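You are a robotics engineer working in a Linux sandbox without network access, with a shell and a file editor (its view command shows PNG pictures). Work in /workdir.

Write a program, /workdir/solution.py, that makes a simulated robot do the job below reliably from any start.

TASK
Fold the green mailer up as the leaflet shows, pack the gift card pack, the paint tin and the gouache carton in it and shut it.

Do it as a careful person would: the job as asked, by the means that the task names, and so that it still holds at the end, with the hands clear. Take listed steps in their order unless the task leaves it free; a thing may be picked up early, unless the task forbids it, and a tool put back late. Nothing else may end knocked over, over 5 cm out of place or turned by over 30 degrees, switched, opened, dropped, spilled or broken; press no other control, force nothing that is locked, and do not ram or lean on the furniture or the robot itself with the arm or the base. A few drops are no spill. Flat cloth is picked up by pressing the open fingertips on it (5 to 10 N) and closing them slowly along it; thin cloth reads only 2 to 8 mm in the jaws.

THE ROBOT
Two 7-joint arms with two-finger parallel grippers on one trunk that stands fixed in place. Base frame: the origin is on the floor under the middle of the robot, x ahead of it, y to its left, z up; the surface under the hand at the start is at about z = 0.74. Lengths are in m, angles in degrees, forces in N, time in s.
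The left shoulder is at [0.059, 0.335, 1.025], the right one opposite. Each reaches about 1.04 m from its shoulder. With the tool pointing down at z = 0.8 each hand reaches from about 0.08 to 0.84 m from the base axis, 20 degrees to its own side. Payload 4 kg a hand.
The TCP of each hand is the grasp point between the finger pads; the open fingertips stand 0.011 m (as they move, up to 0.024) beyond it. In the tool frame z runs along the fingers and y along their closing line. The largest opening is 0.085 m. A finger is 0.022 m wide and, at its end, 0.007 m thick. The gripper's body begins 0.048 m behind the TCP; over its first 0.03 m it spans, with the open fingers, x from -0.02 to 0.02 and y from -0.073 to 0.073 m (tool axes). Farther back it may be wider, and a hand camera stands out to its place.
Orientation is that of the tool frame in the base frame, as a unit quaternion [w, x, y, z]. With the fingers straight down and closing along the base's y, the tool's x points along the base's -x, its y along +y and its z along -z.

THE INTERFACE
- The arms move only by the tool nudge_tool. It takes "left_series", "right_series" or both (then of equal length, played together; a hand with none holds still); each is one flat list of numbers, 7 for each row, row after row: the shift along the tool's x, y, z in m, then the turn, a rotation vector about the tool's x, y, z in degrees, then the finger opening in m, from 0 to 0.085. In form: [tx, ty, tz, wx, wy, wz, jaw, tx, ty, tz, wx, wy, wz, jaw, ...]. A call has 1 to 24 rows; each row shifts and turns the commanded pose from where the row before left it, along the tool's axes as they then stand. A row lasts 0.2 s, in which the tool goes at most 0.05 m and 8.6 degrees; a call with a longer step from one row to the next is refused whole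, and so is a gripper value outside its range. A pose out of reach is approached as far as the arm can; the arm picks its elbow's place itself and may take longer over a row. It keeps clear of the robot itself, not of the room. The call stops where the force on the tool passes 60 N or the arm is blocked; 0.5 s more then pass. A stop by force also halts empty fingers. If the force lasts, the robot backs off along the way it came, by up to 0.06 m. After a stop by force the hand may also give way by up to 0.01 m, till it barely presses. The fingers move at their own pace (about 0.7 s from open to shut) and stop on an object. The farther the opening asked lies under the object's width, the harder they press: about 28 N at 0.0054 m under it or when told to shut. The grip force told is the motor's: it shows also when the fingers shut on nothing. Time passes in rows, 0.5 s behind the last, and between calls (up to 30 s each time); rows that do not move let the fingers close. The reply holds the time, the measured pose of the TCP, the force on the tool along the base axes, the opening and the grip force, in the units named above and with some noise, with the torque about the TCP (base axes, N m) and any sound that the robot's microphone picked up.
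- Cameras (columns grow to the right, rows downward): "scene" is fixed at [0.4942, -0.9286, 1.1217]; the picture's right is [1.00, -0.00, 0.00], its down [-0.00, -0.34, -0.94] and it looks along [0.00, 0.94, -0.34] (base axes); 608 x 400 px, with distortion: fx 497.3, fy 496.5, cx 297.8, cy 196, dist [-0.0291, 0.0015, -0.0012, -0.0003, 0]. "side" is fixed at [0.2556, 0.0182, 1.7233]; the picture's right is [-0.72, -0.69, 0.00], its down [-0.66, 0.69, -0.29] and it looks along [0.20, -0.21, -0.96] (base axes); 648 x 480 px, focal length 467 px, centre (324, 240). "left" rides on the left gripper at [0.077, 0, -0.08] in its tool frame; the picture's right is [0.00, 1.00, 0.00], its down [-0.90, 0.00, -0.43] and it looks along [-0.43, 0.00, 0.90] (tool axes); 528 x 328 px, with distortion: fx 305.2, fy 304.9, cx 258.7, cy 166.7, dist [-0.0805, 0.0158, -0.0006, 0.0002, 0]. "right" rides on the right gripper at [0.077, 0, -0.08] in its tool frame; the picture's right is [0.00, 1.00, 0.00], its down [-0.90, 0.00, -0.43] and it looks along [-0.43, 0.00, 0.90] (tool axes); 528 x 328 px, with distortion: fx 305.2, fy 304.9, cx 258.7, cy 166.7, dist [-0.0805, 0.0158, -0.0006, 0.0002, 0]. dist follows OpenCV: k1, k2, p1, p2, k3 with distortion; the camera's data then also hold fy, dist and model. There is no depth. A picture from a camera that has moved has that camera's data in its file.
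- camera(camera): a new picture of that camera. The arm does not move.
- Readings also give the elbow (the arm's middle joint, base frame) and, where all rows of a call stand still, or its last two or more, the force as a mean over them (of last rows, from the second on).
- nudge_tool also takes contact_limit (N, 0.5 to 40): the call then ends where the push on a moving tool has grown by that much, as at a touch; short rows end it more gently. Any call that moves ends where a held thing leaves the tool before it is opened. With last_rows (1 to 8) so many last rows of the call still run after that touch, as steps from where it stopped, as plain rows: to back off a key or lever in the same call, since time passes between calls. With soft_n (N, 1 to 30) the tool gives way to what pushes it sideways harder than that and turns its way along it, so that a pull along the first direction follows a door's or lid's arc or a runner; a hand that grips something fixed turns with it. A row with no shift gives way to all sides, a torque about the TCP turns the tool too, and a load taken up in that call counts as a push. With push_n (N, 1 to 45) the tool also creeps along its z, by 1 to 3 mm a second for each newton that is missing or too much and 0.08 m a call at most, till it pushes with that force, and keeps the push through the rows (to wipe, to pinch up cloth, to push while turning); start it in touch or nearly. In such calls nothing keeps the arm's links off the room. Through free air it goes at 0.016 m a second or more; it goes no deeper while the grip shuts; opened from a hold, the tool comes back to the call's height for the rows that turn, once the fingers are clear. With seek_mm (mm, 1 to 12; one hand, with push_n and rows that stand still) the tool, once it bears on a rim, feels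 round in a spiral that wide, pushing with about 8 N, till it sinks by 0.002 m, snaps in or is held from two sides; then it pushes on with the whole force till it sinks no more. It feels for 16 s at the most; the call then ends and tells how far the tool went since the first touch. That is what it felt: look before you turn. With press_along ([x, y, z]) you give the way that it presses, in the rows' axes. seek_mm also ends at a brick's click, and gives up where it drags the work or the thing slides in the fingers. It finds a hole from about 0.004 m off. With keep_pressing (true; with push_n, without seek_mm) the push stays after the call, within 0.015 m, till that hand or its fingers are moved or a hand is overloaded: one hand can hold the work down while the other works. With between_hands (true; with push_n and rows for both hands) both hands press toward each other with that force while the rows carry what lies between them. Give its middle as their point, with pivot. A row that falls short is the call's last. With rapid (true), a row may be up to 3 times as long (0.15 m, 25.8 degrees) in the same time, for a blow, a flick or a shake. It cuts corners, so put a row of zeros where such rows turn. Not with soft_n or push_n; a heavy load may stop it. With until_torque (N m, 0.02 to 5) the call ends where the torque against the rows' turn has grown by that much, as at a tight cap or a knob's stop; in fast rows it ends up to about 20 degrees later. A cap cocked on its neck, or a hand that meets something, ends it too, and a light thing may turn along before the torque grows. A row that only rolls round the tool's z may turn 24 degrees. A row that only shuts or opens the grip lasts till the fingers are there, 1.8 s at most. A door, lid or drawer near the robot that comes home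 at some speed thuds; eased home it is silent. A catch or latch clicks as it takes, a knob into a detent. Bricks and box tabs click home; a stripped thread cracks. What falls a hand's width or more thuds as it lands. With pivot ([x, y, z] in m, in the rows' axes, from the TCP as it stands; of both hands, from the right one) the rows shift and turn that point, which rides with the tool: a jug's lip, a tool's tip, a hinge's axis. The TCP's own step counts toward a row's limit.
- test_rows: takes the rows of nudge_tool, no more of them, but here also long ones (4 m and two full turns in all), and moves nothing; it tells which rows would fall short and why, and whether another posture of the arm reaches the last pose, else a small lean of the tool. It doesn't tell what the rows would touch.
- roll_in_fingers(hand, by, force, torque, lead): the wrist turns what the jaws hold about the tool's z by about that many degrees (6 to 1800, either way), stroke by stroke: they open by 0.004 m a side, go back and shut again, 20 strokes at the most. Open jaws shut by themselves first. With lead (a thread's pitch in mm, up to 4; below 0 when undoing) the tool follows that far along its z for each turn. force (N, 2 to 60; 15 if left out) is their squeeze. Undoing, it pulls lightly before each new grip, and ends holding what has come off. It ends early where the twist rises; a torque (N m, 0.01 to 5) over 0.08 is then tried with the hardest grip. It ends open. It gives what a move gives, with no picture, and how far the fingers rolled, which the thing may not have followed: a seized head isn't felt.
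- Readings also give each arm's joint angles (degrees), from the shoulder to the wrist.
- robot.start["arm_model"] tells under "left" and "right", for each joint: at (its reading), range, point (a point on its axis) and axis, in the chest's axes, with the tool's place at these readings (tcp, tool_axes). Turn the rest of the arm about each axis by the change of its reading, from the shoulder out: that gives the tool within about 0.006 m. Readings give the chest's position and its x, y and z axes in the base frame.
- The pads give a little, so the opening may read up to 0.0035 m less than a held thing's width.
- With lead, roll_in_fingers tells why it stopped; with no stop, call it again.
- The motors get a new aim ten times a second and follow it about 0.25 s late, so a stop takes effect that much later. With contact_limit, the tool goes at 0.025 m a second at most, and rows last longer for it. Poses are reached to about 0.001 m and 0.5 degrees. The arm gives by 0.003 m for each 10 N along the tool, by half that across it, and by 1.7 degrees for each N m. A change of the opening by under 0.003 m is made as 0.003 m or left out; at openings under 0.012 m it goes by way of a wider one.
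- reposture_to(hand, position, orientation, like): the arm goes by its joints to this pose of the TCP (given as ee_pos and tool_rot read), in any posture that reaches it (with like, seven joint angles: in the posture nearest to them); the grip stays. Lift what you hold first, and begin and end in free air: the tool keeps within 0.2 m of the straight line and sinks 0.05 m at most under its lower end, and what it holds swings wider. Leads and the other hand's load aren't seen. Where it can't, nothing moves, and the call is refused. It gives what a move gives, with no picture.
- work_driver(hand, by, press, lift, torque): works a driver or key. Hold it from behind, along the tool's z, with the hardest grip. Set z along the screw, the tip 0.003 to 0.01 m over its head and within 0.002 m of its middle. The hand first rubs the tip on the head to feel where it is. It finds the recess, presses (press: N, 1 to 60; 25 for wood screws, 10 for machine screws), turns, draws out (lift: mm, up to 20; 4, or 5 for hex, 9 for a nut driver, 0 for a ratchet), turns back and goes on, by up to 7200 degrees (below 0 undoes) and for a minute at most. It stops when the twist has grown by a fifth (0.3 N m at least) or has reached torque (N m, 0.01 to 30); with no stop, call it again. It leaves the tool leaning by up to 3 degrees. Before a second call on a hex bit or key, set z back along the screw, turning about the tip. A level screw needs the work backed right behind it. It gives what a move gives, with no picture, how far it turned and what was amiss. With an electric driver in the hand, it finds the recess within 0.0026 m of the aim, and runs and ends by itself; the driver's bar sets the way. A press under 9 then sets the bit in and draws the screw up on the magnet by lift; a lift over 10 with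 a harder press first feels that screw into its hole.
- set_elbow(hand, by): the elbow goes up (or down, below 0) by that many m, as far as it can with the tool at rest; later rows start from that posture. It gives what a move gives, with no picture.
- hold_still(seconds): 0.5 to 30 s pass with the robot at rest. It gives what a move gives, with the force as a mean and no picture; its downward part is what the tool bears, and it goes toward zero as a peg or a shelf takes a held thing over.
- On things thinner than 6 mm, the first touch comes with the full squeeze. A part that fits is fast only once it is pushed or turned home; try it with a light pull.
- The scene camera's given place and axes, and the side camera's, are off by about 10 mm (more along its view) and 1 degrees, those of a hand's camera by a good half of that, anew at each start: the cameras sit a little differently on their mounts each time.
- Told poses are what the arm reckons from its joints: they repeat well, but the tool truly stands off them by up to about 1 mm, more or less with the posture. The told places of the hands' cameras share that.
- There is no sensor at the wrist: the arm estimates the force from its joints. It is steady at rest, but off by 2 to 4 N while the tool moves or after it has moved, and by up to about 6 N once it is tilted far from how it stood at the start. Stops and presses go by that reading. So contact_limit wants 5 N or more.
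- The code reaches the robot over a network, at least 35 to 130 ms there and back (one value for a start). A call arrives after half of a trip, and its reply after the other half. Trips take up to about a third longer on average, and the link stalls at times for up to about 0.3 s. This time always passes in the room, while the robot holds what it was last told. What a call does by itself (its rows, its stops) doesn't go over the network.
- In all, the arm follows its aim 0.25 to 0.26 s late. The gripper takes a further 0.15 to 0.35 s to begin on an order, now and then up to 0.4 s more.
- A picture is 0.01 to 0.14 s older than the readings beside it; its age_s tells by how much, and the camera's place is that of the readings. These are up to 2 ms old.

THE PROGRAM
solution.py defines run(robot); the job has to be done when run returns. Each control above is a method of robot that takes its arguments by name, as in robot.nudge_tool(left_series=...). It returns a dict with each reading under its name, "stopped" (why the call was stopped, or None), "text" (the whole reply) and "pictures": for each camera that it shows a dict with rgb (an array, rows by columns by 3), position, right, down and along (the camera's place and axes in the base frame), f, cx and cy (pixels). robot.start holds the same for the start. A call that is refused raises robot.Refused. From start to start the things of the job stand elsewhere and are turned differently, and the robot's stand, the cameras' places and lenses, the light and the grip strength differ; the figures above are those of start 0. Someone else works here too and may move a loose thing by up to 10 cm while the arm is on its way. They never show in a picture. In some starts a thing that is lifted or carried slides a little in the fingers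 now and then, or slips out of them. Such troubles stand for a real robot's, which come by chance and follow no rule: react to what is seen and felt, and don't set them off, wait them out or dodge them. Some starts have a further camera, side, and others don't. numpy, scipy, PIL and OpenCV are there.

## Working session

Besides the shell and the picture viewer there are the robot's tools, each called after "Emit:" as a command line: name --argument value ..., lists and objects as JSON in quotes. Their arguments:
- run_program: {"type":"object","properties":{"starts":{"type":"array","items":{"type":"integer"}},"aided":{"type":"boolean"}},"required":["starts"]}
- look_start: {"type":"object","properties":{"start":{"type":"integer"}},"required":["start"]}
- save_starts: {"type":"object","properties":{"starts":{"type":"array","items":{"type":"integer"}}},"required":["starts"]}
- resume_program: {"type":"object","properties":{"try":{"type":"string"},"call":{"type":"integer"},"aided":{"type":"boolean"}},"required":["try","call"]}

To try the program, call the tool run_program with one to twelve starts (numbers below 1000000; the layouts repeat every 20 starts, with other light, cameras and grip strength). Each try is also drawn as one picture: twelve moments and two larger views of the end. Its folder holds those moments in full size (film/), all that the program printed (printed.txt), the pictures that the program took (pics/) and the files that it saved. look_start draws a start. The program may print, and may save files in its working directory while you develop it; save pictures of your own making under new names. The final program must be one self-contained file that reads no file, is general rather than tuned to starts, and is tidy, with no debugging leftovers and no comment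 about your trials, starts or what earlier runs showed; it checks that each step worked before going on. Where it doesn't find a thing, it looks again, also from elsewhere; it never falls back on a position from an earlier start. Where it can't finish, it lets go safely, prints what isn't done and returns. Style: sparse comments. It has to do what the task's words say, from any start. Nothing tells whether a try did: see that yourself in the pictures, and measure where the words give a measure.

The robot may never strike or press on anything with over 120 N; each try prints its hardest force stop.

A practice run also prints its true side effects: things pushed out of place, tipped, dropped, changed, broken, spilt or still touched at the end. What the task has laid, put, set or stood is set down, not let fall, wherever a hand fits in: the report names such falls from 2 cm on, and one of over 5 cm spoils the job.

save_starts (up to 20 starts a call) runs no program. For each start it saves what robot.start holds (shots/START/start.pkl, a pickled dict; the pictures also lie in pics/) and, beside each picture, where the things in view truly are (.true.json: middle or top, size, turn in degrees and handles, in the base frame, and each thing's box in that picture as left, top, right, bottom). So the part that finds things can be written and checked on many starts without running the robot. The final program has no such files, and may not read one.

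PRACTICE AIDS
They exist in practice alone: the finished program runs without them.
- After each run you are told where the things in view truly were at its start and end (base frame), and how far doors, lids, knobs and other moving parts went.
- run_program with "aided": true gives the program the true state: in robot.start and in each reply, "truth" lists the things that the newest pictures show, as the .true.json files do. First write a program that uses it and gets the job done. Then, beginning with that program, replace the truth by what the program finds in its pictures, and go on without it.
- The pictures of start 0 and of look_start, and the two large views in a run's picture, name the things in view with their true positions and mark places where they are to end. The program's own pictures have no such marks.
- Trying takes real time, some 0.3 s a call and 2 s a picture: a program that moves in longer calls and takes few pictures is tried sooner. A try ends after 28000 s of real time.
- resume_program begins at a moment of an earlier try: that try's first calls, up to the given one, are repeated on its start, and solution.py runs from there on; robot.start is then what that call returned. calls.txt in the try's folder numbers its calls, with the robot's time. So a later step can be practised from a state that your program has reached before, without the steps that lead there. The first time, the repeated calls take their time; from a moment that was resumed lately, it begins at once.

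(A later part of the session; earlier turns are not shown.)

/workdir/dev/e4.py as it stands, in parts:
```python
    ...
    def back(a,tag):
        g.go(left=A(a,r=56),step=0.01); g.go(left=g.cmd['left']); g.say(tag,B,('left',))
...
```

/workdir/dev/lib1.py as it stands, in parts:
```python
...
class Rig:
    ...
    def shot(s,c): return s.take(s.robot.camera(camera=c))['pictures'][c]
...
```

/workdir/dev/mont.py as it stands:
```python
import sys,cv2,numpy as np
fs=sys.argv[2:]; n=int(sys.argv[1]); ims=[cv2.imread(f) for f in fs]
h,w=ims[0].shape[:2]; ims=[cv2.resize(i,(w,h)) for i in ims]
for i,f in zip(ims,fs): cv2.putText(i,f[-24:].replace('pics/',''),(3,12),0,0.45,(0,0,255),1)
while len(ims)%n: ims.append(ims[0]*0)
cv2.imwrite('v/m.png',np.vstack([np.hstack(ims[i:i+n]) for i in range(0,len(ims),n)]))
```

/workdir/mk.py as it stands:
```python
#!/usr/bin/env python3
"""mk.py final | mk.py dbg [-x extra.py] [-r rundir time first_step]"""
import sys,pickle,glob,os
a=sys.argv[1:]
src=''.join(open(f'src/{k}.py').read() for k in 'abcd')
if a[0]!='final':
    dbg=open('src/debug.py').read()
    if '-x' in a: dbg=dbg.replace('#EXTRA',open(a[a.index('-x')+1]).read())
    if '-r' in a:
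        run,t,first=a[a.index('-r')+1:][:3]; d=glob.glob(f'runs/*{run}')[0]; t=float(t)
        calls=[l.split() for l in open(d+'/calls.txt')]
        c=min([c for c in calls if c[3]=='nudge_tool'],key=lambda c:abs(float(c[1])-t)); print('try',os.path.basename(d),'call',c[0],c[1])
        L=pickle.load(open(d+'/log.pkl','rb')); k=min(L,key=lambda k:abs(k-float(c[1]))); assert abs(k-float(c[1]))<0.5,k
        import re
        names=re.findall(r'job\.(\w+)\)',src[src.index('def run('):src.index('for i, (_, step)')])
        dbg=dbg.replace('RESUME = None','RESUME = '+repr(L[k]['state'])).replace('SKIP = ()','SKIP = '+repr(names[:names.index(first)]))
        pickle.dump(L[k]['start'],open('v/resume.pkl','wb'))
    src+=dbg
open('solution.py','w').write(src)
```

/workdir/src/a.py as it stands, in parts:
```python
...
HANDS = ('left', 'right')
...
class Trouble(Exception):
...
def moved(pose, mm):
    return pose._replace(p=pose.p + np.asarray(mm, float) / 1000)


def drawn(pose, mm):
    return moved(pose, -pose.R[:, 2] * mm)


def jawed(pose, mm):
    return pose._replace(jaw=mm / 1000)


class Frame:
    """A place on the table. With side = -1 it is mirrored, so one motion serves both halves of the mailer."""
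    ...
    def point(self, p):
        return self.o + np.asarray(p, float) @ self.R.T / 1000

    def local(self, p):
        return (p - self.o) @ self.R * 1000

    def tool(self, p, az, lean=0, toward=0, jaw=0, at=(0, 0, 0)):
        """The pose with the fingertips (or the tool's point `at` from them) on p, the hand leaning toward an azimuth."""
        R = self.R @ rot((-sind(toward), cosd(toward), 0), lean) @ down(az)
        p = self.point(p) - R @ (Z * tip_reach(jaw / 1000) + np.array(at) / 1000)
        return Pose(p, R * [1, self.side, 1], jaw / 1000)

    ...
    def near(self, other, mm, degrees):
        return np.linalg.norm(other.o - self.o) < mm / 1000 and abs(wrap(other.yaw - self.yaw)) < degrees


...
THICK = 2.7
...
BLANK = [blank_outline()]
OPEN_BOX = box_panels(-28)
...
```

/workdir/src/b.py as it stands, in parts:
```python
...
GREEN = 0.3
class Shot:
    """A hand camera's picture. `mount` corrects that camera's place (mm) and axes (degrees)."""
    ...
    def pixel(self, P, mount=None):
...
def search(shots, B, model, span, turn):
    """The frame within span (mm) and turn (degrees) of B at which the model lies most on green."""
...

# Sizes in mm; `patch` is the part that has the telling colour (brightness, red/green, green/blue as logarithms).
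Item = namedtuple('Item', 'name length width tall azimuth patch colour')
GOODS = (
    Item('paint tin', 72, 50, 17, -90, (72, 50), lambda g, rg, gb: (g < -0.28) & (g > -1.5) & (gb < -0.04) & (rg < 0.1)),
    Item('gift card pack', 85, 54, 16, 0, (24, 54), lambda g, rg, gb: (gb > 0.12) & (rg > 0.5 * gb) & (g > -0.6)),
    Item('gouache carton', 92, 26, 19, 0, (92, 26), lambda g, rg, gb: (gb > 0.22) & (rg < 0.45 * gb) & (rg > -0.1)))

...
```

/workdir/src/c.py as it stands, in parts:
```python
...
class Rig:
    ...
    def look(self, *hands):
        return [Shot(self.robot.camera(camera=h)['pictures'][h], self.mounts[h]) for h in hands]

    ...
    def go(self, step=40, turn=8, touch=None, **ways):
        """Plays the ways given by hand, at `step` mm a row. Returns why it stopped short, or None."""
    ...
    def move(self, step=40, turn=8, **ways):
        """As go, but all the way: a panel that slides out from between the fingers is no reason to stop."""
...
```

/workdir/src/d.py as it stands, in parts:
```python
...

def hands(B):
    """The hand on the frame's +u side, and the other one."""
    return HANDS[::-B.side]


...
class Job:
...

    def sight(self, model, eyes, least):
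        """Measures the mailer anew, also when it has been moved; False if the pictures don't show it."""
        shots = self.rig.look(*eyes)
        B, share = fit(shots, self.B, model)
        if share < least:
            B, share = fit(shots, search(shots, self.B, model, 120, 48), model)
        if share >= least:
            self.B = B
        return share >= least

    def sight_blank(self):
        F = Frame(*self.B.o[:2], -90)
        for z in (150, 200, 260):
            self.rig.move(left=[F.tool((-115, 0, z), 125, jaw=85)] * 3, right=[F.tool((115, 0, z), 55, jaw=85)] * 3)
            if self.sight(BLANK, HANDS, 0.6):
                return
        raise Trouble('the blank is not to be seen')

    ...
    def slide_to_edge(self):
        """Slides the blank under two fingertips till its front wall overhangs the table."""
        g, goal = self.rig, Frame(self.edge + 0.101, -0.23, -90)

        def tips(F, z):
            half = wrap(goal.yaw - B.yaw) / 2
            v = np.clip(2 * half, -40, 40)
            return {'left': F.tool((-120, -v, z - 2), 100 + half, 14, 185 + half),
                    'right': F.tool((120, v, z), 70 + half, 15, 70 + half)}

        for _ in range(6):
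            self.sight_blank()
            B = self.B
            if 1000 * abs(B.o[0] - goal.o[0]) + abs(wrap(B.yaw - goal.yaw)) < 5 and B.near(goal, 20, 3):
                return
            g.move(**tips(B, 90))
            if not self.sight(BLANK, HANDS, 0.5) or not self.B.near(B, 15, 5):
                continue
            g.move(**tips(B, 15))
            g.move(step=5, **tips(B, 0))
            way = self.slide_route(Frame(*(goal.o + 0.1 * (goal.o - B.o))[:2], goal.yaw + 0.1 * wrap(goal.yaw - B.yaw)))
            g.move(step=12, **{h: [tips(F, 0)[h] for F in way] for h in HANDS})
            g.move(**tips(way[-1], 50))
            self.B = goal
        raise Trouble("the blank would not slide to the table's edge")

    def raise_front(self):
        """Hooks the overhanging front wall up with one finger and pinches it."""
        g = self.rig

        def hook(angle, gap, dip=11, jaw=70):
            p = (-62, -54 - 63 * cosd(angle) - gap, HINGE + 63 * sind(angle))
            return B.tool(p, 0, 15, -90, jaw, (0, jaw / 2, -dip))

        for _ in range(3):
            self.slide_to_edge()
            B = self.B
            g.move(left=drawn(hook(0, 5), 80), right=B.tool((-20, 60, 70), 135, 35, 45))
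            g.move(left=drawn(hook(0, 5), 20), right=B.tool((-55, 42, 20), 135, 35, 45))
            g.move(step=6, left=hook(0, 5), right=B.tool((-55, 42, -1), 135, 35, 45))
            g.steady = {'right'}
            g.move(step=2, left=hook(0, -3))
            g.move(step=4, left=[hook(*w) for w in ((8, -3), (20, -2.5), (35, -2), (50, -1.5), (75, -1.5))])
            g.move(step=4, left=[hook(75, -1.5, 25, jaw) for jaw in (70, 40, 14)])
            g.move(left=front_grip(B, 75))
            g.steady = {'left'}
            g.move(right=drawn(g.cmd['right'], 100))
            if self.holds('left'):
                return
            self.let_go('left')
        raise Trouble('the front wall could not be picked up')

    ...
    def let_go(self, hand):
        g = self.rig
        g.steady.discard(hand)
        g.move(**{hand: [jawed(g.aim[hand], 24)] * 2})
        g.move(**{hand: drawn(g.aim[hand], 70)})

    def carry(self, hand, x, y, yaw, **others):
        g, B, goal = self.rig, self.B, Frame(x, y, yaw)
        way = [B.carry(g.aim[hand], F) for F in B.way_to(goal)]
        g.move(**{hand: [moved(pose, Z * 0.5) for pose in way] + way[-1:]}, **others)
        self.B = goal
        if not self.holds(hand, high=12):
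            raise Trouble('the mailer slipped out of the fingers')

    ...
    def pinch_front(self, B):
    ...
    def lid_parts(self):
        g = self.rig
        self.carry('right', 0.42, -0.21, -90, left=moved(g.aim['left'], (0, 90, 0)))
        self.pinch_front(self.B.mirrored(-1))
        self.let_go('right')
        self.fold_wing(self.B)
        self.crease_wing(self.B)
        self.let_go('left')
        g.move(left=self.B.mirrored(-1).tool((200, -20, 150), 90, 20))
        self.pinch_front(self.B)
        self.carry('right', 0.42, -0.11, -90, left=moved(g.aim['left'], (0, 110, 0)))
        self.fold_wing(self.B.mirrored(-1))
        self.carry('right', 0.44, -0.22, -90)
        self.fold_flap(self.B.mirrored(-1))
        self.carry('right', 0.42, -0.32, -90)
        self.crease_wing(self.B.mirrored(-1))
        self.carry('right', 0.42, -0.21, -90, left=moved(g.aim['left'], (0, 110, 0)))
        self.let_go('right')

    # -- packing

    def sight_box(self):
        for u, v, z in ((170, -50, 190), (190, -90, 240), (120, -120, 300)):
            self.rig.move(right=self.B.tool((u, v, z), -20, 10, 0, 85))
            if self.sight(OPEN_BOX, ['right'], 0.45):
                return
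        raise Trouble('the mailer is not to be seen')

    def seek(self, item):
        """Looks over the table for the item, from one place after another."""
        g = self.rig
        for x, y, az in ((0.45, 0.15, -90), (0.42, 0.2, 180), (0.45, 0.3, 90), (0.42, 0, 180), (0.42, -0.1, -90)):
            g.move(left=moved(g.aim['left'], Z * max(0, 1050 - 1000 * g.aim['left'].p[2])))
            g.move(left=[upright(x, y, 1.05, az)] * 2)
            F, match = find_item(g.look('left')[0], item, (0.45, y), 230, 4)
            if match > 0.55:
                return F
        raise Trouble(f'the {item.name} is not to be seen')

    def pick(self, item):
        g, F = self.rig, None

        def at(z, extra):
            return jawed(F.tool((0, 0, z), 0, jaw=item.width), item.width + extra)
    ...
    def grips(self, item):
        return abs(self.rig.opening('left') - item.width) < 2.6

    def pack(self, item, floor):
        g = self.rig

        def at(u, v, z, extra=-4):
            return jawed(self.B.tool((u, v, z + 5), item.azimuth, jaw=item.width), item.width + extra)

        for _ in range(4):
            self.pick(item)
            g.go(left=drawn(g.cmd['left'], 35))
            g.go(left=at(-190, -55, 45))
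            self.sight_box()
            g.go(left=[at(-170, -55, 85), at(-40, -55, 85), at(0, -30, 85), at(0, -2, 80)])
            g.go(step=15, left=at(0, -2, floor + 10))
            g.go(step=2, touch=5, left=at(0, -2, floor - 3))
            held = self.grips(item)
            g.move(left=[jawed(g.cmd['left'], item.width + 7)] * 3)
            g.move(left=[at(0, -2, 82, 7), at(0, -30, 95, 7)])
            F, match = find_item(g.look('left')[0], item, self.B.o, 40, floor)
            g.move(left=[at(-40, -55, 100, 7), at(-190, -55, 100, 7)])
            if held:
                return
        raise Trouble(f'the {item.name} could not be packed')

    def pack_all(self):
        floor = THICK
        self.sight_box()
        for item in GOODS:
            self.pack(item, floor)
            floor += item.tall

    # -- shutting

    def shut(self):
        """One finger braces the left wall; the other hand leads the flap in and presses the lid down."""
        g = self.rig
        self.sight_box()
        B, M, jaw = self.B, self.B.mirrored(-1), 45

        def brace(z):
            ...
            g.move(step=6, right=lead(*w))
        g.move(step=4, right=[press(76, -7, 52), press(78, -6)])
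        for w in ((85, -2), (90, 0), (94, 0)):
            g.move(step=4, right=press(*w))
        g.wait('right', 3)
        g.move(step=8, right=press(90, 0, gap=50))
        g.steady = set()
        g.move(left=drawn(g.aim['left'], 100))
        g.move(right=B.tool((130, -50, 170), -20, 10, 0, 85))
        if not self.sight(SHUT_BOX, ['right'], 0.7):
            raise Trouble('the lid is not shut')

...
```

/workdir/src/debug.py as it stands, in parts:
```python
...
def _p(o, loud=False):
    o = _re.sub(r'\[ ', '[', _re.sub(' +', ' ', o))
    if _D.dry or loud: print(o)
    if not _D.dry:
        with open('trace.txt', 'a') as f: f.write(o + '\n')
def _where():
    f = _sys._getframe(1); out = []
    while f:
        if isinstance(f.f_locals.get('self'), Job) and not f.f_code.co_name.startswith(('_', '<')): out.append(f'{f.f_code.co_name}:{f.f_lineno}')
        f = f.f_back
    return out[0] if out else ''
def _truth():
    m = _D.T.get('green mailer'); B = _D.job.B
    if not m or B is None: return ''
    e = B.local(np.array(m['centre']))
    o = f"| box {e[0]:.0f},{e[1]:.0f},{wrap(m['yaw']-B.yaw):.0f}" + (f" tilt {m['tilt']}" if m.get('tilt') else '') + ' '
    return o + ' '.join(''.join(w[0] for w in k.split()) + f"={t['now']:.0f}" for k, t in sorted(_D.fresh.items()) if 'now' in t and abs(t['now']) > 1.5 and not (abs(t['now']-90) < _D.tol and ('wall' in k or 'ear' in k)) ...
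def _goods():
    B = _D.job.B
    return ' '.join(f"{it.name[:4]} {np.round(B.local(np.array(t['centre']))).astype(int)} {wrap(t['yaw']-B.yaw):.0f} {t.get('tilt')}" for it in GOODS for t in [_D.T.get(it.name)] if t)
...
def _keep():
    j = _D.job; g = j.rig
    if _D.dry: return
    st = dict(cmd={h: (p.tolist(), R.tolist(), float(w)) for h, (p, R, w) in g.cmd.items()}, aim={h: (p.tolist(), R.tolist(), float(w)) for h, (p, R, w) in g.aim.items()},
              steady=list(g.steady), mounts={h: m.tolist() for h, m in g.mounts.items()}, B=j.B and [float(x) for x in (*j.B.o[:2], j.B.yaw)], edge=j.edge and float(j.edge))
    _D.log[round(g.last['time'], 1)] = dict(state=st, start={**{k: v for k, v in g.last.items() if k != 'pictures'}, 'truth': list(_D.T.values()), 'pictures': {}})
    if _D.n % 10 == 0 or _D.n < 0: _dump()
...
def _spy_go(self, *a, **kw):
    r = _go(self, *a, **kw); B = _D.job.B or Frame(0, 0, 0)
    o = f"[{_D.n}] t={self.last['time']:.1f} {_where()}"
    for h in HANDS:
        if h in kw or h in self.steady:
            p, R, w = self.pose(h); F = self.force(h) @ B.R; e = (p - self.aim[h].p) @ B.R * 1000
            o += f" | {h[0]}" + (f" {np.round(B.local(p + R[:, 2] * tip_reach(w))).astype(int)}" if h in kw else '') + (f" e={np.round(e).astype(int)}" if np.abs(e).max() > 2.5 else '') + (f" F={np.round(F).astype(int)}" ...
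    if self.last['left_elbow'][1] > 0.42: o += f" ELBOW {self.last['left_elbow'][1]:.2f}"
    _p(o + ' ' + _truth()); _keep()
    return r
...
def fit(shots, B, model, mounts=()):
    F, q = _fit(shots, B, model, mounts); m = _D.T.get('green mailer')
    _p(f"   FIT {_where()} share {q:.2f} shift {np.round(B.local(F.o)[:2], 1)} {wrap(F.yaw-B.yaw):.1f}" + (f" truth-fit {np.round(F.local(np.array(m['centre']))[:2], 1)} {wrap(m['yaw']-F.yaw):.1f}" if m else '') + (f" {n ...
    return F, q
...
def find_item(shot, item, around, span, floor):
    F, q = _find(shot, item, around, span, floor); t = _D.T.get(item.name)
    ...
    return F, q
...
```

View /workdir/v/m.png

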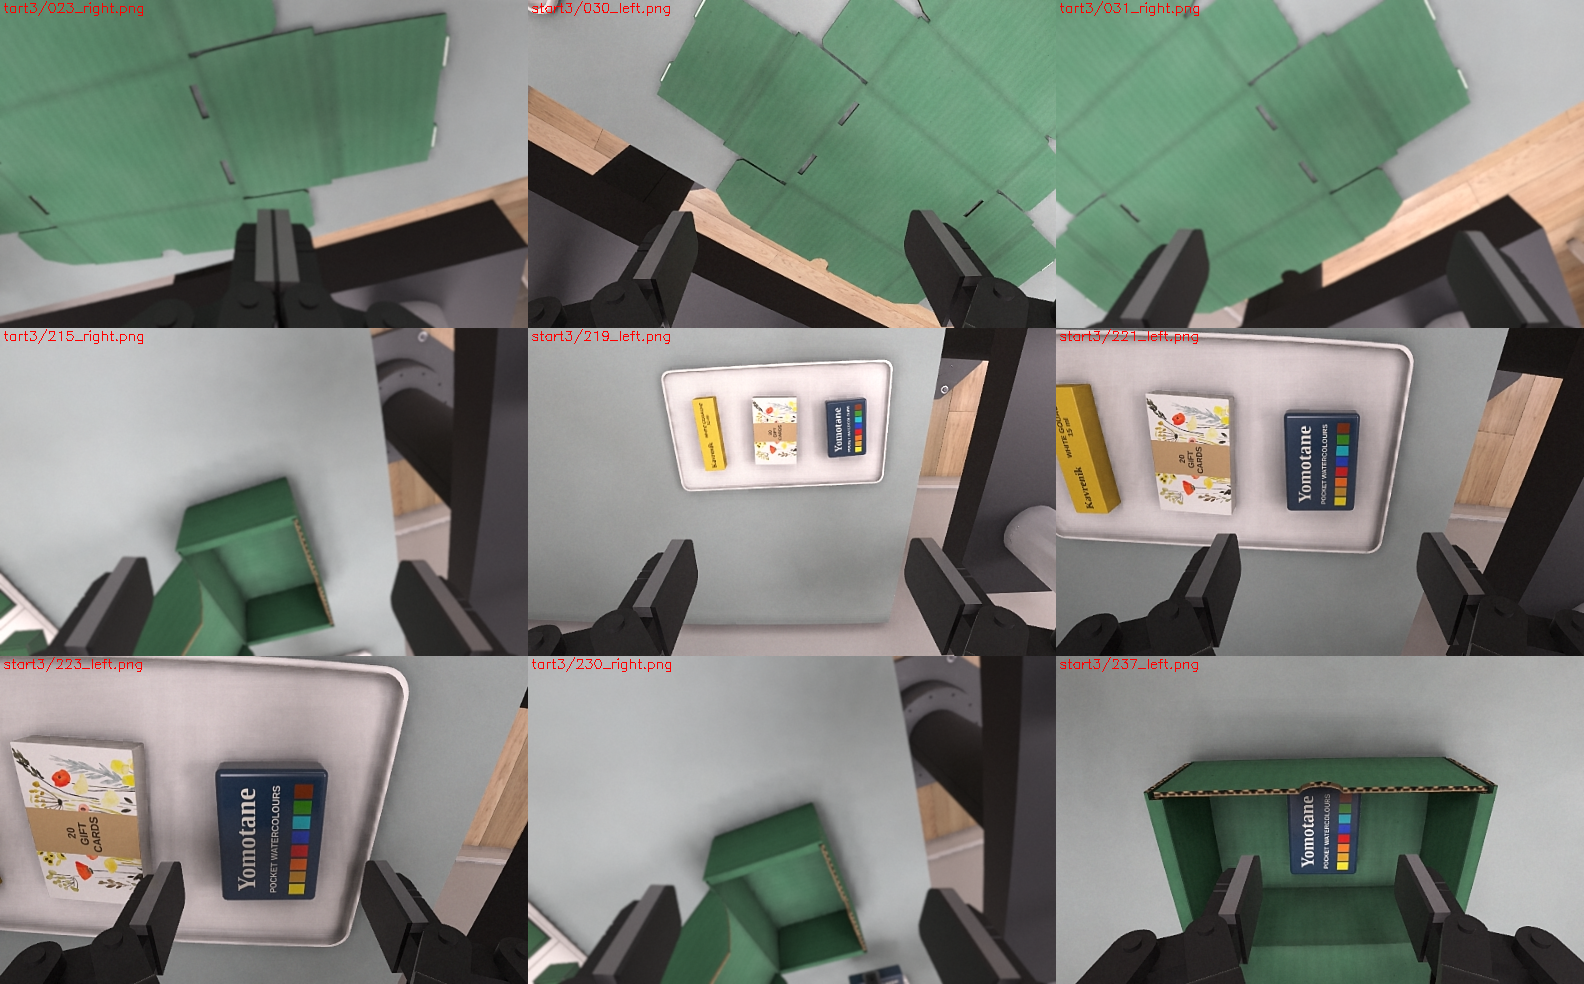

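```bash
cd /workdir; cat > dev/shot.py <<'E'
import json,glob,pickle,numpy as np,cv2
exec(open('/workdir/src/a.py').read()+open('/workdir/src/b.py').read())
def load(f):
    d=json.load(open(f.replace('.png','.json'))); d=d.get('camera',d) if isinstance(d.get('camera'),dict) else d
    d['rgb']=cv2.imread(f)[...,::-1]
    run=f[:f.index('/pics')]; L=pickle.load(open(run+'/log.pkl','rb')); st=L[max(L)]['state']
    return Shot(d,np.array(st['mounts']['left' if 'left' in f else 'right']))
E
cat runs/052_start3/pics/237_left.json | head -c 700; ls runs/052_start3/pics/*.png | tail -19 | head -5; python3 - <<'E'
exec(open('/workdir/dev/shot.py').read())
for r in (3,9,11,14):
    fs=sorted(glob.glob(f'runs/052_start{r}/pics/*.png'))[-3:]
    for f in fs[1:]:
        s=load(f); plain = s.rgb[(s.green < GREEN / 2) & (s.rgb.min(2) >= 0.7 * s.rgb.max(2))]; white=np.percentile(plain,85,axis=0)
        L=pickle.load(open(f'runs/052_start{r}/log.pkl','rb')); T={t['name']:t for t in L[max(L)]['start']['truth']}['gift card pack']
        F=Frame(*T['centre'][:2],T['yaw']); q=s.pixel(F.point([(0,22,20),(0,-22,20),(8,0,20)])).astype(int)
        c=np.log(s.rgb[q[:,1],q[:,0]]/white+0.03); print(f[5:],white,np.round(np.c_[c[:,1],c[:,0]-c[:,1],c[:,1]-c[:,2]],2).tolist())
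E
python3 dev/mont.py 2 $(for r in 3 9 11 14; do ls runs/052_start$r/pics/*.png | tail -1; done)
```

```text
{"position": [0.3132, -0.2062, 0.94], "right": [0.0157, 0.9999, 0.002], "down": [0.9024, -0.015, 0.4306], "along": [0.4306, -0.005, -0.9025], "f": 305.2, "cx": 258.7, "cy": 166.7, "fy": 304.9, "dist": [-0.0805, 0.0158, -0.0006, 0.0002, 0], "model": "radial", "age_s": 0.03}runs/052_start3/pics/237_left.png
runs/052_start3/pics/241_left.png
runs/052_start3/pics/243_left.png
runs/052_start3/pics/245_left.png
runs/052_start3/pics/249_left.png
052_start3/pics/285_left.png [209. 194. 194.] [[-0.36000001430511475, 0.18000000715255737, 0.28999999165534973], [-0.41999998688697815, 0.1899999976158142, 0.30000001192092896], [-0.4099999964237213, 0.18000000715255737, 0.3199999928474426]]
052_start3/pics/287_left.png [206. 191. 192.] [[-0.6299999952316284, 0.20000000298023224, 0.30000001192092896], [-0.5799999833106995, 0.1899999976158142, 0.3199999928474426], [-0.6499999761581421, 0.20999999344348907, 0.33000001311302185]]
052_start9/pics/312_left.png [190. 193. 200.] [[-0.4399999976158142, 0.1899999976158142, 0.3100000023841858], [-0.49000000953674316, 0.1899999976158142, 0.3199999928474426], [-0.4399999976158142, 0.1599999964237213, 0.3100000023841858]]
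052_start9/pics/314_left.png [191. 194. 201.] [[-0.7400000095367432, 0.1899999976158142, 0.28999999165534973], [-0.5299999713897705, 0.18000000715255737, 0.28999999165534973], [-0.800000011920929, 0.18000000715255737, 0.3400000035762787]]
052_start11/pics/294_left.png [228. 196. 187.] [[-0.36000001430511475, 0.17000000178813934, 0.30000001192092896], [-0.47999998927116394, 0.1899999976158142, 0.3100000023841858], [-0.4000000059604645, 0.17000000178813934, 0.3100000023841858]]
052_start11/pics/296_left.png [218. 187. 179.] [[-0.5299999713897705, 0.20000000298023224, 0.30000001192092896], [-0.6399999856948853, 0.20000000298023224, 0.3199999928474426], [-0.550000011920929, 0.1899999976158142, 0.3100000023841858]]
052_start14/pics/305_left.png [249. 233. 232.] [[-0.33000001311302185, 0.17000000178813934, 0.28999999165534973], [-0.38999998569488525, 0.17000000178813934, 0.28999999165534973], [-0.38999998569488525, 0.17000000178813934, 0.27000001072883606]]
052_start14/pics/307_left.png [252. 236. 236.] [[-0.5699999928474426, 0.18000000715255737, 0.33000001311302185], [-0.5400000214576721, 0.1899999976158142, 0.33000001311302185], [-0.6200000047683716, 0.2199999988079071, 0.28999999165534973]]
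```

View /workdir/v/m.png

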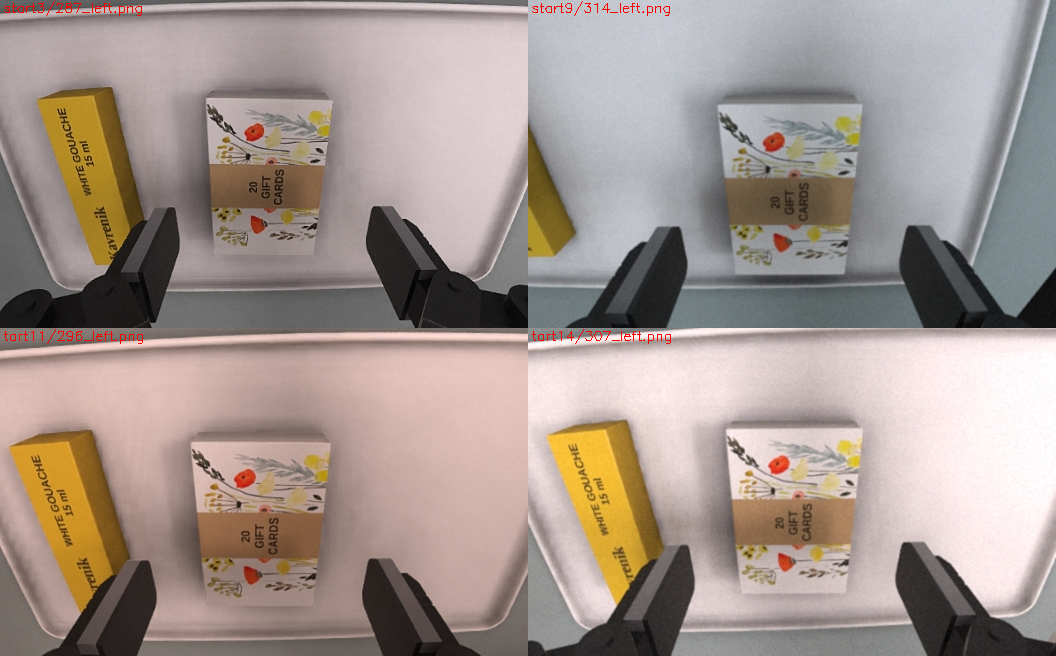

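```bash
cd /workdir; python3 - <<'E'
import json,glob,pickle
t=json.load(open('shots/3/pics/000_side.true.json'))
print([k for k in t if k!='things'])
for x in t['things']:
    if 'inside' in x['name'] or 'tin' in x['name'] or x['name']=='green mailer' or 'flap' in x['name']: print(x)
for k in t:
    if k!='things': print(k,str(t[k])[:900])
E
ls v | head -60
```

```text
['time_s']
{'name': 'green mailer', 'centre': [0.411, -0.177, 0.741], 'size': [0.176, 0.108, 0.003], 'yaw': -102.0, 'tilt': 0, 'foot_top_z': [0.74, 0.743], 'box': [367, 257, 458, 319]}
{'name': 'green mailer inside', 'top': [0.415, -0.178, 0.743], 'size': [0.132, 0.081], 'yaw': -102.0}
{'name': 'paint tin', 'centre': [0.379, 0.165, 0.752], 'size': [0.072, 0.05, 0.017], 'yaw': -84.0, 'tilt': 0, 'foot_top_z': [0.744, 0.761], 'box': [224, 304, 264, 336]}
time_s 0.0
a.png
b.png
cal.pkl
d1.txt
d2.txt
leaf_a.png
m.png
m_scene.png
m_side.png
ob.pkl
rec.npy
resume.pkl
s21.pkl
scenes.png
walls.png
```

View /workdir/v/leaf_a.png

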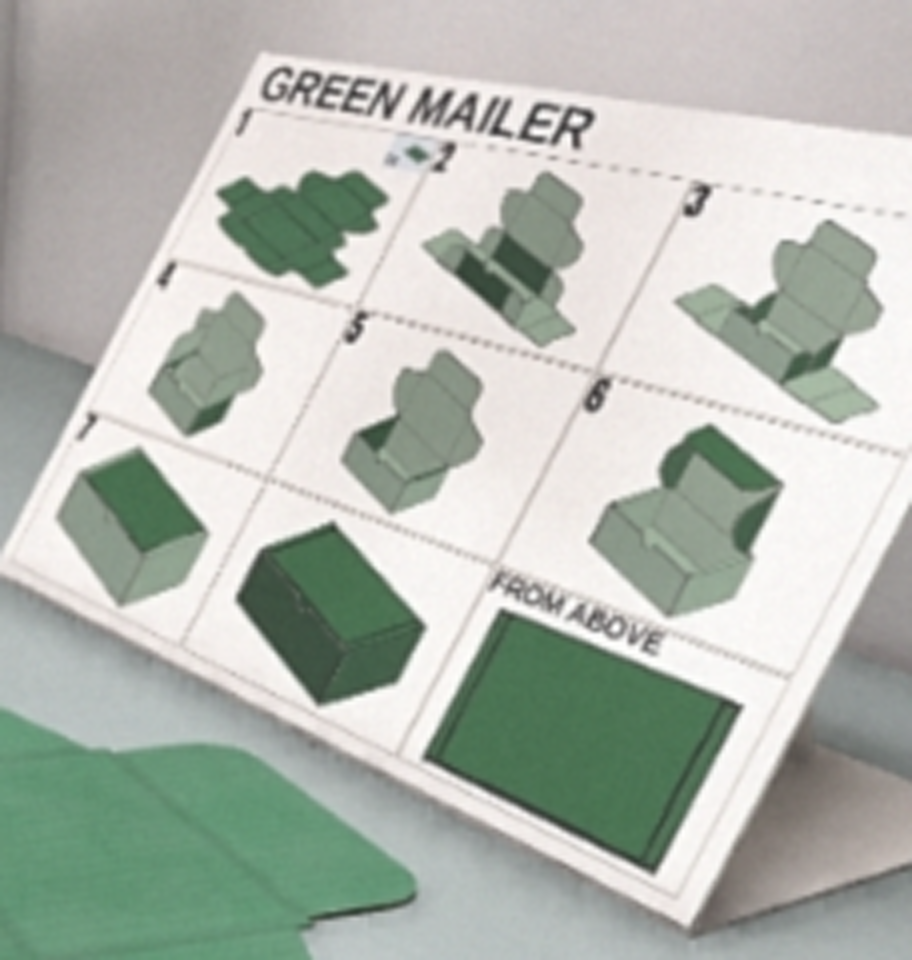

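```bash
cd /workdir; python3 - <<'E'
s=open('src/b.py').read()
s=s.replace("(gb > 0.12) & (rg > 0.5 * gb) & (g > -0.6)","(gb > 0.14) & (rg > 0.42 * gb) & (g > -1.2)")
s=s.replace("(gb > 0.22) & (rg < 0.45 * gb)","(gb > 0.22) & (rg < 0.42 * gb)")
open('src/b.py','w').write(s)
s=open('src/d.py').read()
a=s.index("    def sight(self, model"); b=s.index("    def sight_blank(self):")
s=s[:a]+'''    def sight(self, model, eyes, least):
        """Where the mailer is seen, also when it has been moved; None if the pictures don't show it."""
        shots = self.rig.look(*eyes)
        B, share = fit(shots, self.B, model)
        if share < least:
            B, share = fit(shots, search(shots, self.B, model, 120, 48), model)
        return B if share >= least else None

    def unmoved(self, model, eyes, least, mm, degrees):
        B, share = fit(self.rig.look(*eyes), self.B, model)
        return share >= least and B.near(self.B, mm, degrees)

'''+s[b:]
s=s.replace('''            if self.sight(BLANK, HANDS, 0.6):
                return
''','''            B = self.sight(BLANK, HANDS, 0.6)
            if B:
                return B
''')
s=s.replace('''            self.sight_blank()
            B = self.B
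''','''            B = self.B = self.sight_blank()
''')
s=s.replace('''            if not self.sight(BLANK, HANDS, 0.5) or not self.B.near(B, 15, 5):
                continue
            g.move(**tips(B, 15))
''','''            if not self.unmoved(BLANK, HANDS, 0.4, 12, 5):
                continue
            g.move(**tips(B, 15))
''')
s=s.replace('''            g.move(step=6, left=hook(0, 5), right=B.tool((-55, 42, -1), 135, 35, 45))
''','''            if not self.unmoved(BLANK, HANDS, 0.3, 5, 3):
                g.move(**{h: moved(g.aim[h], Z * 100) for h in HANDS})
                continue
            g.move(step=6, left=hook(0, 5), right=B.tool((-55, 42, -1), 135, 35, 45))
''')
s=s.replace("self.carry('right', 0.42, -0.21, -90, left=moved(g.aim['left'], (0, 110, 0)))\n        self.let_go('right')\n\n    # -- packing","self.carry('right', *HOME, left=moved(g.aim['left'], (0, 110, 0)))\n        self.let_go('right')\n\n    # -- packing")
s=s.replace("def hands(B):","HOME = (0.42, -0.21, -90)\n\n\ndef hands(B):")
s=s.replace("self.carry('right', 0.42, -0.21, -90, left=moved(g.aim['left'], (0, 90, 0)))","self.carry('right', *HOME, left=moved(g.aim['left'], (0, 90, 0)))")
a=s.index("    def sight_box(self):"); b=s.index("    def seek(self, item):")
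s=s[:a]+'''    def watch(self, u=150, v=-45, z=175):
        self.rig.move(right=[self.B.tool((u, v, z), -20, 18, -10, 85)] * 2)

    def box_at_home(self):
        return self.unmoved(OPEN_BOX, ['right'], 0.35, 6, 4)

    def bring_home(self):
        """Finds the open mailer and, if it has been moved, carries it back."""
        for place in ((150, -45, 175), (190, -90, 240), (140, -120, 300)) * 2:
            self.watch(*place)
            if self.B.near(Frame(*HOME), 1, 1) and self.box_at_home():
                return
            B = self.sight(OPEN_BOX, ['right'], 0.45)
            if B and B.near(self.B, 8, 4):
                self.B = B
                self.pinch_front(B)
                self.carry('right', *HOME)
                self.let_go('right')
            self.B = self.B if not B or self.B.near(Frame(*HOME), 1, 1) and B.near(self.B, 8, 4) else B
        raise Trouble('the mailer is not to be seen')

'''+s[b:]
a=s.index("    def bring_home(self):"); b=s.index("    def seek(self, item):")
s=s[:a]+'''    def sight_box(self):
        for place in ((150, -45, 175), (190, -90, 240), (140, -120, 300)):
            self.watch(*place)
            B = self.sight(OPEN_BOX, ['right'], 0.45)
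            if B:
                return B
        raise Trouble('the mailer is not to be seen')

    def bring_home(self):
        """Looks at the open mailer and, if it has been moved, carries it back."""
        for _ in range(3):
            self.watch()
            if self.box_at_home():
                return
            for _ in range(2):
                self.B = self.sight_box()
            self.pinch_front(self.B)
            self.carry('right', *HOME)
            self.let_go('right')
        raise Trouble('the mailer does not stay in its place')

'''+s[b:]
a=s.index("    def pack(self, item, floor):"); b=s.index("    # -- shutting")
s=s[:a]+'''    def put_in(self, item, floor):
        """Takes the gripped item over the front wall and sets it down; False if it is lost on the way."""
        g, parked = self.rig, drawn(self.rig.cmd['left'], 35)

        def at(u, v, z, extra=-4):
            return jawed(self.B.tool((u, v, z + 5), item.azimuth, jaw=item.width), item.width + extra)

        def bring(*way, **how):
            g.go(left=list(way), **how)
            return self.grips(item)

        way = [at(-190, -55, 45), at(-170, -55, 82), at(-40, -55, 82), at(0, -30, 82), at(0, item.v, 80)]
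        for _ in range(3):
            if not (bring(parked) and bring(way[0])):
                return False
            if self.box_at_home():
                if not bring(*way[1:]):
                    return False
                if self.box_at_home():
                    break
                bring(*way[::-1])
            bring(parked)
            self.bring_home()
        else:
            raise Trouble('the mailer does not stay in its place')
        if not (bring(at(0, item.v, floor + 10), step=15, touch=15) and bring(at(0, item.v, floor - 3), step=2, touch=7)):
            return False
        g.move(left=[jawed(g.cmd['left'], item.width + 7)] * 3)
        return True

    def pack(self, item, floor):
        g = self.rig

        def at(u, v, z):
            return self.B.tool((u, v, z), item.azimuth, jaw=item.width + 7)

        for _ in range(4):
            self.pick(item)
            set_down = self.put_in(item, floor)
            g.move(left=moved(g.cmd['left'], Z * max(0, 90 - self.B.local(g.cmd['left'].p)[2])))
            g.move(left=[at(0, -30, 105)] * 2)
            F, match = find_item(g.look('left')[0], item, self.B.o, 60, floor)
            g.move(left=[at(-40, -55, 105), at(-190, -55, 105)])
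            if set_down or match > 0.5 and (np.abs(self.B.local(F.o)[:2]) < (55, 32)).all():
                return
        raise Trouble(f'the {item.name} could not be packed')

    def pack_all(self):
        floor = THICK
        self.bring_home()
        for item in GOODS:
            self.pack(item, floor)
            floor += item.tall

'''+s[b:]
s=s.replace('''        self.sight_box()
        B, M, jaw''','''        self.bring_home()
        B, M, jaw''')
s=s.replace('''        g.move(right=B.tool((130, -50, 170), -20, 10, 0, 85))
''','''        self.watch()
''')
open('src/d.py','w').write(s)
s=open('src/b.py').read()
s=s.replace("# Sizes in mm; `patch`","# Sizes in mm; `azimuth` and `v` tell how it is packed.\n# `patch`").replace("tall azimuth patch","tall azimuth v patch").replace("17, -90, (72","17, -90, 3, (72").replace("16, 0, (24","16, 0, -2, (24").replace("19, 0, (92","19, 0, 0, (92")
open('src/b.py','w').write(s)
s=open('src/debug.py').read()
s=s.replace("    _p(o + ' ' + _truth()); _keep()","    _p(o + ' ' + (_goods() if 'pick' in o or 'put_in' in o or 'pack' in o else _truth())); _keep()")
s=s.replace("if isinstance(f.f_locals.get('self'), Job) and not f.f_code.co_name.startswith(('_', '<'))","if isinstance(f.f_locals.get('self'), Job) and not f.f_code.co_name.startswith(('_', '<', 'unmoved', 'box_at', 'watch')) and f.f_code.co_name != 'bring'")
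open('src/debug.py','w').write(s)
E
./mk.py dbg; python3 dev/dry2.py 14 2 2>&1 | cut -c1-200; grep -n "let_go" runs/052_start9/trace.txt | tail -1; ./mk.py dbg -r 052_start9 $(grep "let_go" runs/052_start9/trace.txt | tail -1 | sed 's/.*t=\([0-9.]*\).*/\1/') pack_all
```

```text
== layout 14 0.313
DRY 1 survey 508 g.move(**{h: [upright(x, y, z, az)] * 3 for h, (x, y, az) in {'right q7': 169.06}
DRY 64 lock_side 720 g.move(step=3, **{h: [astride(z, width + 3)] * 2}) {'hands 19-13': 0.011}
DRY 65 lock_side 721 g.move(step=2, **{h: [jawed(astride(z, max(width - 6, 9.4)), {'hands 16-12': 0.012}
DRY 114 swing_panel 777 g.move(**{hand: [moved(drawn(fork(0, 70), 100), Z * 25), dra {'right q6': 110.476}
229 calls 441 s
== layout 2 0.214
DRY 1 survey 508 g.move(**{h: [upright(x, y, z, az)] * 3 for h, (x, y, az) in {'right q7': 169.06}
DRY 63 lock_side 720 g.move(step=3, **{h: [astride(z, width + 3)] * 2}) {'hands 19-13': 0.011}
DRY 113 swing_panel 777 g.move(**{hand: [moved(drawn(fork(0, 70), 100), Z * 25), dra {'right q6': 110.477}
228 calls 434 s
The mailer is folded, packed and shut.
The mailer is folded, packed and shut.
190:[202] t=420.8 let_go:609 | r [62 -54 107] w=24.0 | box 0,0,0 llw=99 l=-29 rlw=98
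try 052_start9 call 202 420.8
```

```bash
cd /workdir && ls && wc -l src/*.py && tail -5 solution.py
```

```text
dev
last.sh
mk.py
pics
runs
shots
solution.py
src
start0
tr.sh
v
x
  167 src/a.py
  199 src/b.py
   96 src/c.py
  558 src/d.py
   91 src/debug.py
 1111 total
def run(robot):
    try: _run(_Spy(robot))
    finally:
        _dump()
        if _D.job.B is not None: _p('END ' + _truth() + ' ' + _goods(), True)
```

Emit:
resume_program --try "052_start9" --call 202 --aided true

```text
start 9: the program ran to its end; ended at 562 s after 97 calls; force stops 0; side effects: none; picture: runs/053_start9/film.png
truly, at the start (base frame, m): green mailer middle [0.4, -0.213, 0.741], turned -118.0 degrees; gift card pack middle [0.437, 0.161, 0.752], turned -78.0 degrees; green mailer inside top [0.404, -0.215, 0.743], turned -118.0 degrees; paint tin middle [0.35, 0.14, 0.752], turned -73.0 degrees; gouache carton middle [0.518, 0.181, 0.753], turned -74.0 degrees; goods tray middle [0.433, 0.16, 0.745], turned -76.0 degrees; green mailer left inner wall middle [0.489, -0.047, 0.741], turned to 0.0 degrees (shut 90.0, open 0.0); green mailer left wall top middle [0.473, -0.077, 0.741], turned to 0.0 degrees (shut 90.0, open 0.0); green mailer left outer wall middle [0.457, -0.108, 0.741], turned to -0.0 degrees (shut 90.0, open 0.0); green mailer back wall middle [0.476, -0.254, 0.741], turned to -0.0 degrees (shut 90.0, open 0.0); green mailer left front ear middle [0.377, -0.078, 0.741], turned to -0.0 degrees (shut 90.0, open 0.0); green mailer front wall middle [0.325, -0.173, 0.741], turned to 0.0 degrees (shut 90.0, open 0.0); green mailer left back ear middle [0.526, -0.157, 0.741], turned to 0.0 degrees (shut 90.0, open 0.0); green mailer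 right outer wall middle [0.344, -0.319, 0.741], turned to -0.0 degrees (shut 90.0, open 0.0); green mailer right back ear middle [0.424, -0.349, 0.741], turned to 0.0 degrees (shut 90.0, open 0.0); green mailer right front ear middle [0.275, -0.27, 0.741], turned to -0.0 degrees (shut 90.0, open 0.0)
truly, at the end (base frame, m): green mailer middle [0.421, -0.208, 0.741], turned -90.0 degrees; gift card pack middle [0.42, -0.213, 0.768], turned -90.0 degrees; paint tin middle [0.424, -0.21, 0.751], turned -180.0 degrees; gouache carton middle [0.42, -0.21, 0.785], turned -90.0 degrees; green mailer left wall top middle [0.422, -0.123, 0.804], turned to 92.9 degrees (shut 90.0, open 0.0); green mailer left outer wall middle [0.422, -0.12, 0.773], turned to 89.6 degrees (shut 90.0, open 0.0); green mailer left front ear middle [0.391, -0.123, 0.772], turned to 89.5 degrees (shut 90.0, open 0.0); green mailer left inner wall middle [0.422, -0.127, 0.773], turned to 86.5 degrees (shut 90.0, open 0.0); green mailer left lid wing middle [0.423, -0.135, 0.779], turned to 99.2 degrees (shut 90.0, open 0.0); green mailer right wall top middle [0.421, -0.294, 0.804], turned to 92.7 degrees (shut 90.0, open 0.0); green mailer left back ear middle [0.451, -0.123, 0.771], turned to 89.5 degrees (shut 90.0, open 0.0); green mailer right front ear middle [0.39, -0.293, 0.772], turned to 89.5 degrees (shut 90.0, open 0.0); green mailer right outer wall middle [0.421, -0.297, 0.773], turned to 89.6 degrees (shut 90.0, open 0.0); green mailer right lid wing middle [0.422, -0.282, 0.779], turned to 97.7 degrees (shut 90.0, open 0.0); green mailer right inner wall middle [0.421, -0.29, 0.773], turned to 86.6 degrees (shut 90.0, open 0.0); green mailer lid middle [0.422, -0.208, 0.802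], turned to 91.4 degrees (shut 90.0, open 0.0)
truly, parts that move: green mailer left inner wall turns from 90 (shut) to 0 (open) degrees: 0 at the start, 0 to 110.3 on the way, 86.5 at the end; green mailer left wall top turns from 90 (shut) to 0 (open) degrees: 0 at the start, 0 to 99.6 on the way, 92.9 at the end; green mailer left outer wall turns from 90 (shut) to 0 (open) degrees: -0 at the start, -0 to 90.4 on the way, 89.6 at the end; green mailer back wall turns from 90 (shut) to 0 (open) degrees: -0 at the start, -0 to 161.8 on the way, 91.1 at the end; green mailer left front ear turns from 90 (shut) to 0 (open) degrees: -0 at the start, -0 to 158.7 on the way, 89.5 at the end; green mailer front wall turns from 90 (shut) to 0 (open) degrees: 0 at the start, 0 to 104.9 on the way, 89.3 at the end; green mailer left back ear turns from 90 (shut) to 0 (open) degrees: 0 at the start, -76.2 to 154.4 on the way, 89.5 at the end; green mailer right outer wall turns from 90 (shut) to 0 (open) degrees: -0 at the start, -0 to 90.4 on the way, 89.6 at the end
The mailer is folded, packed and shut.
END | box -2,1,0 llw=99 rlw=98 pain [0 4 11] -90 0 gift [3 0 28] 0 0 goua [0 0 45] 0 0
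```

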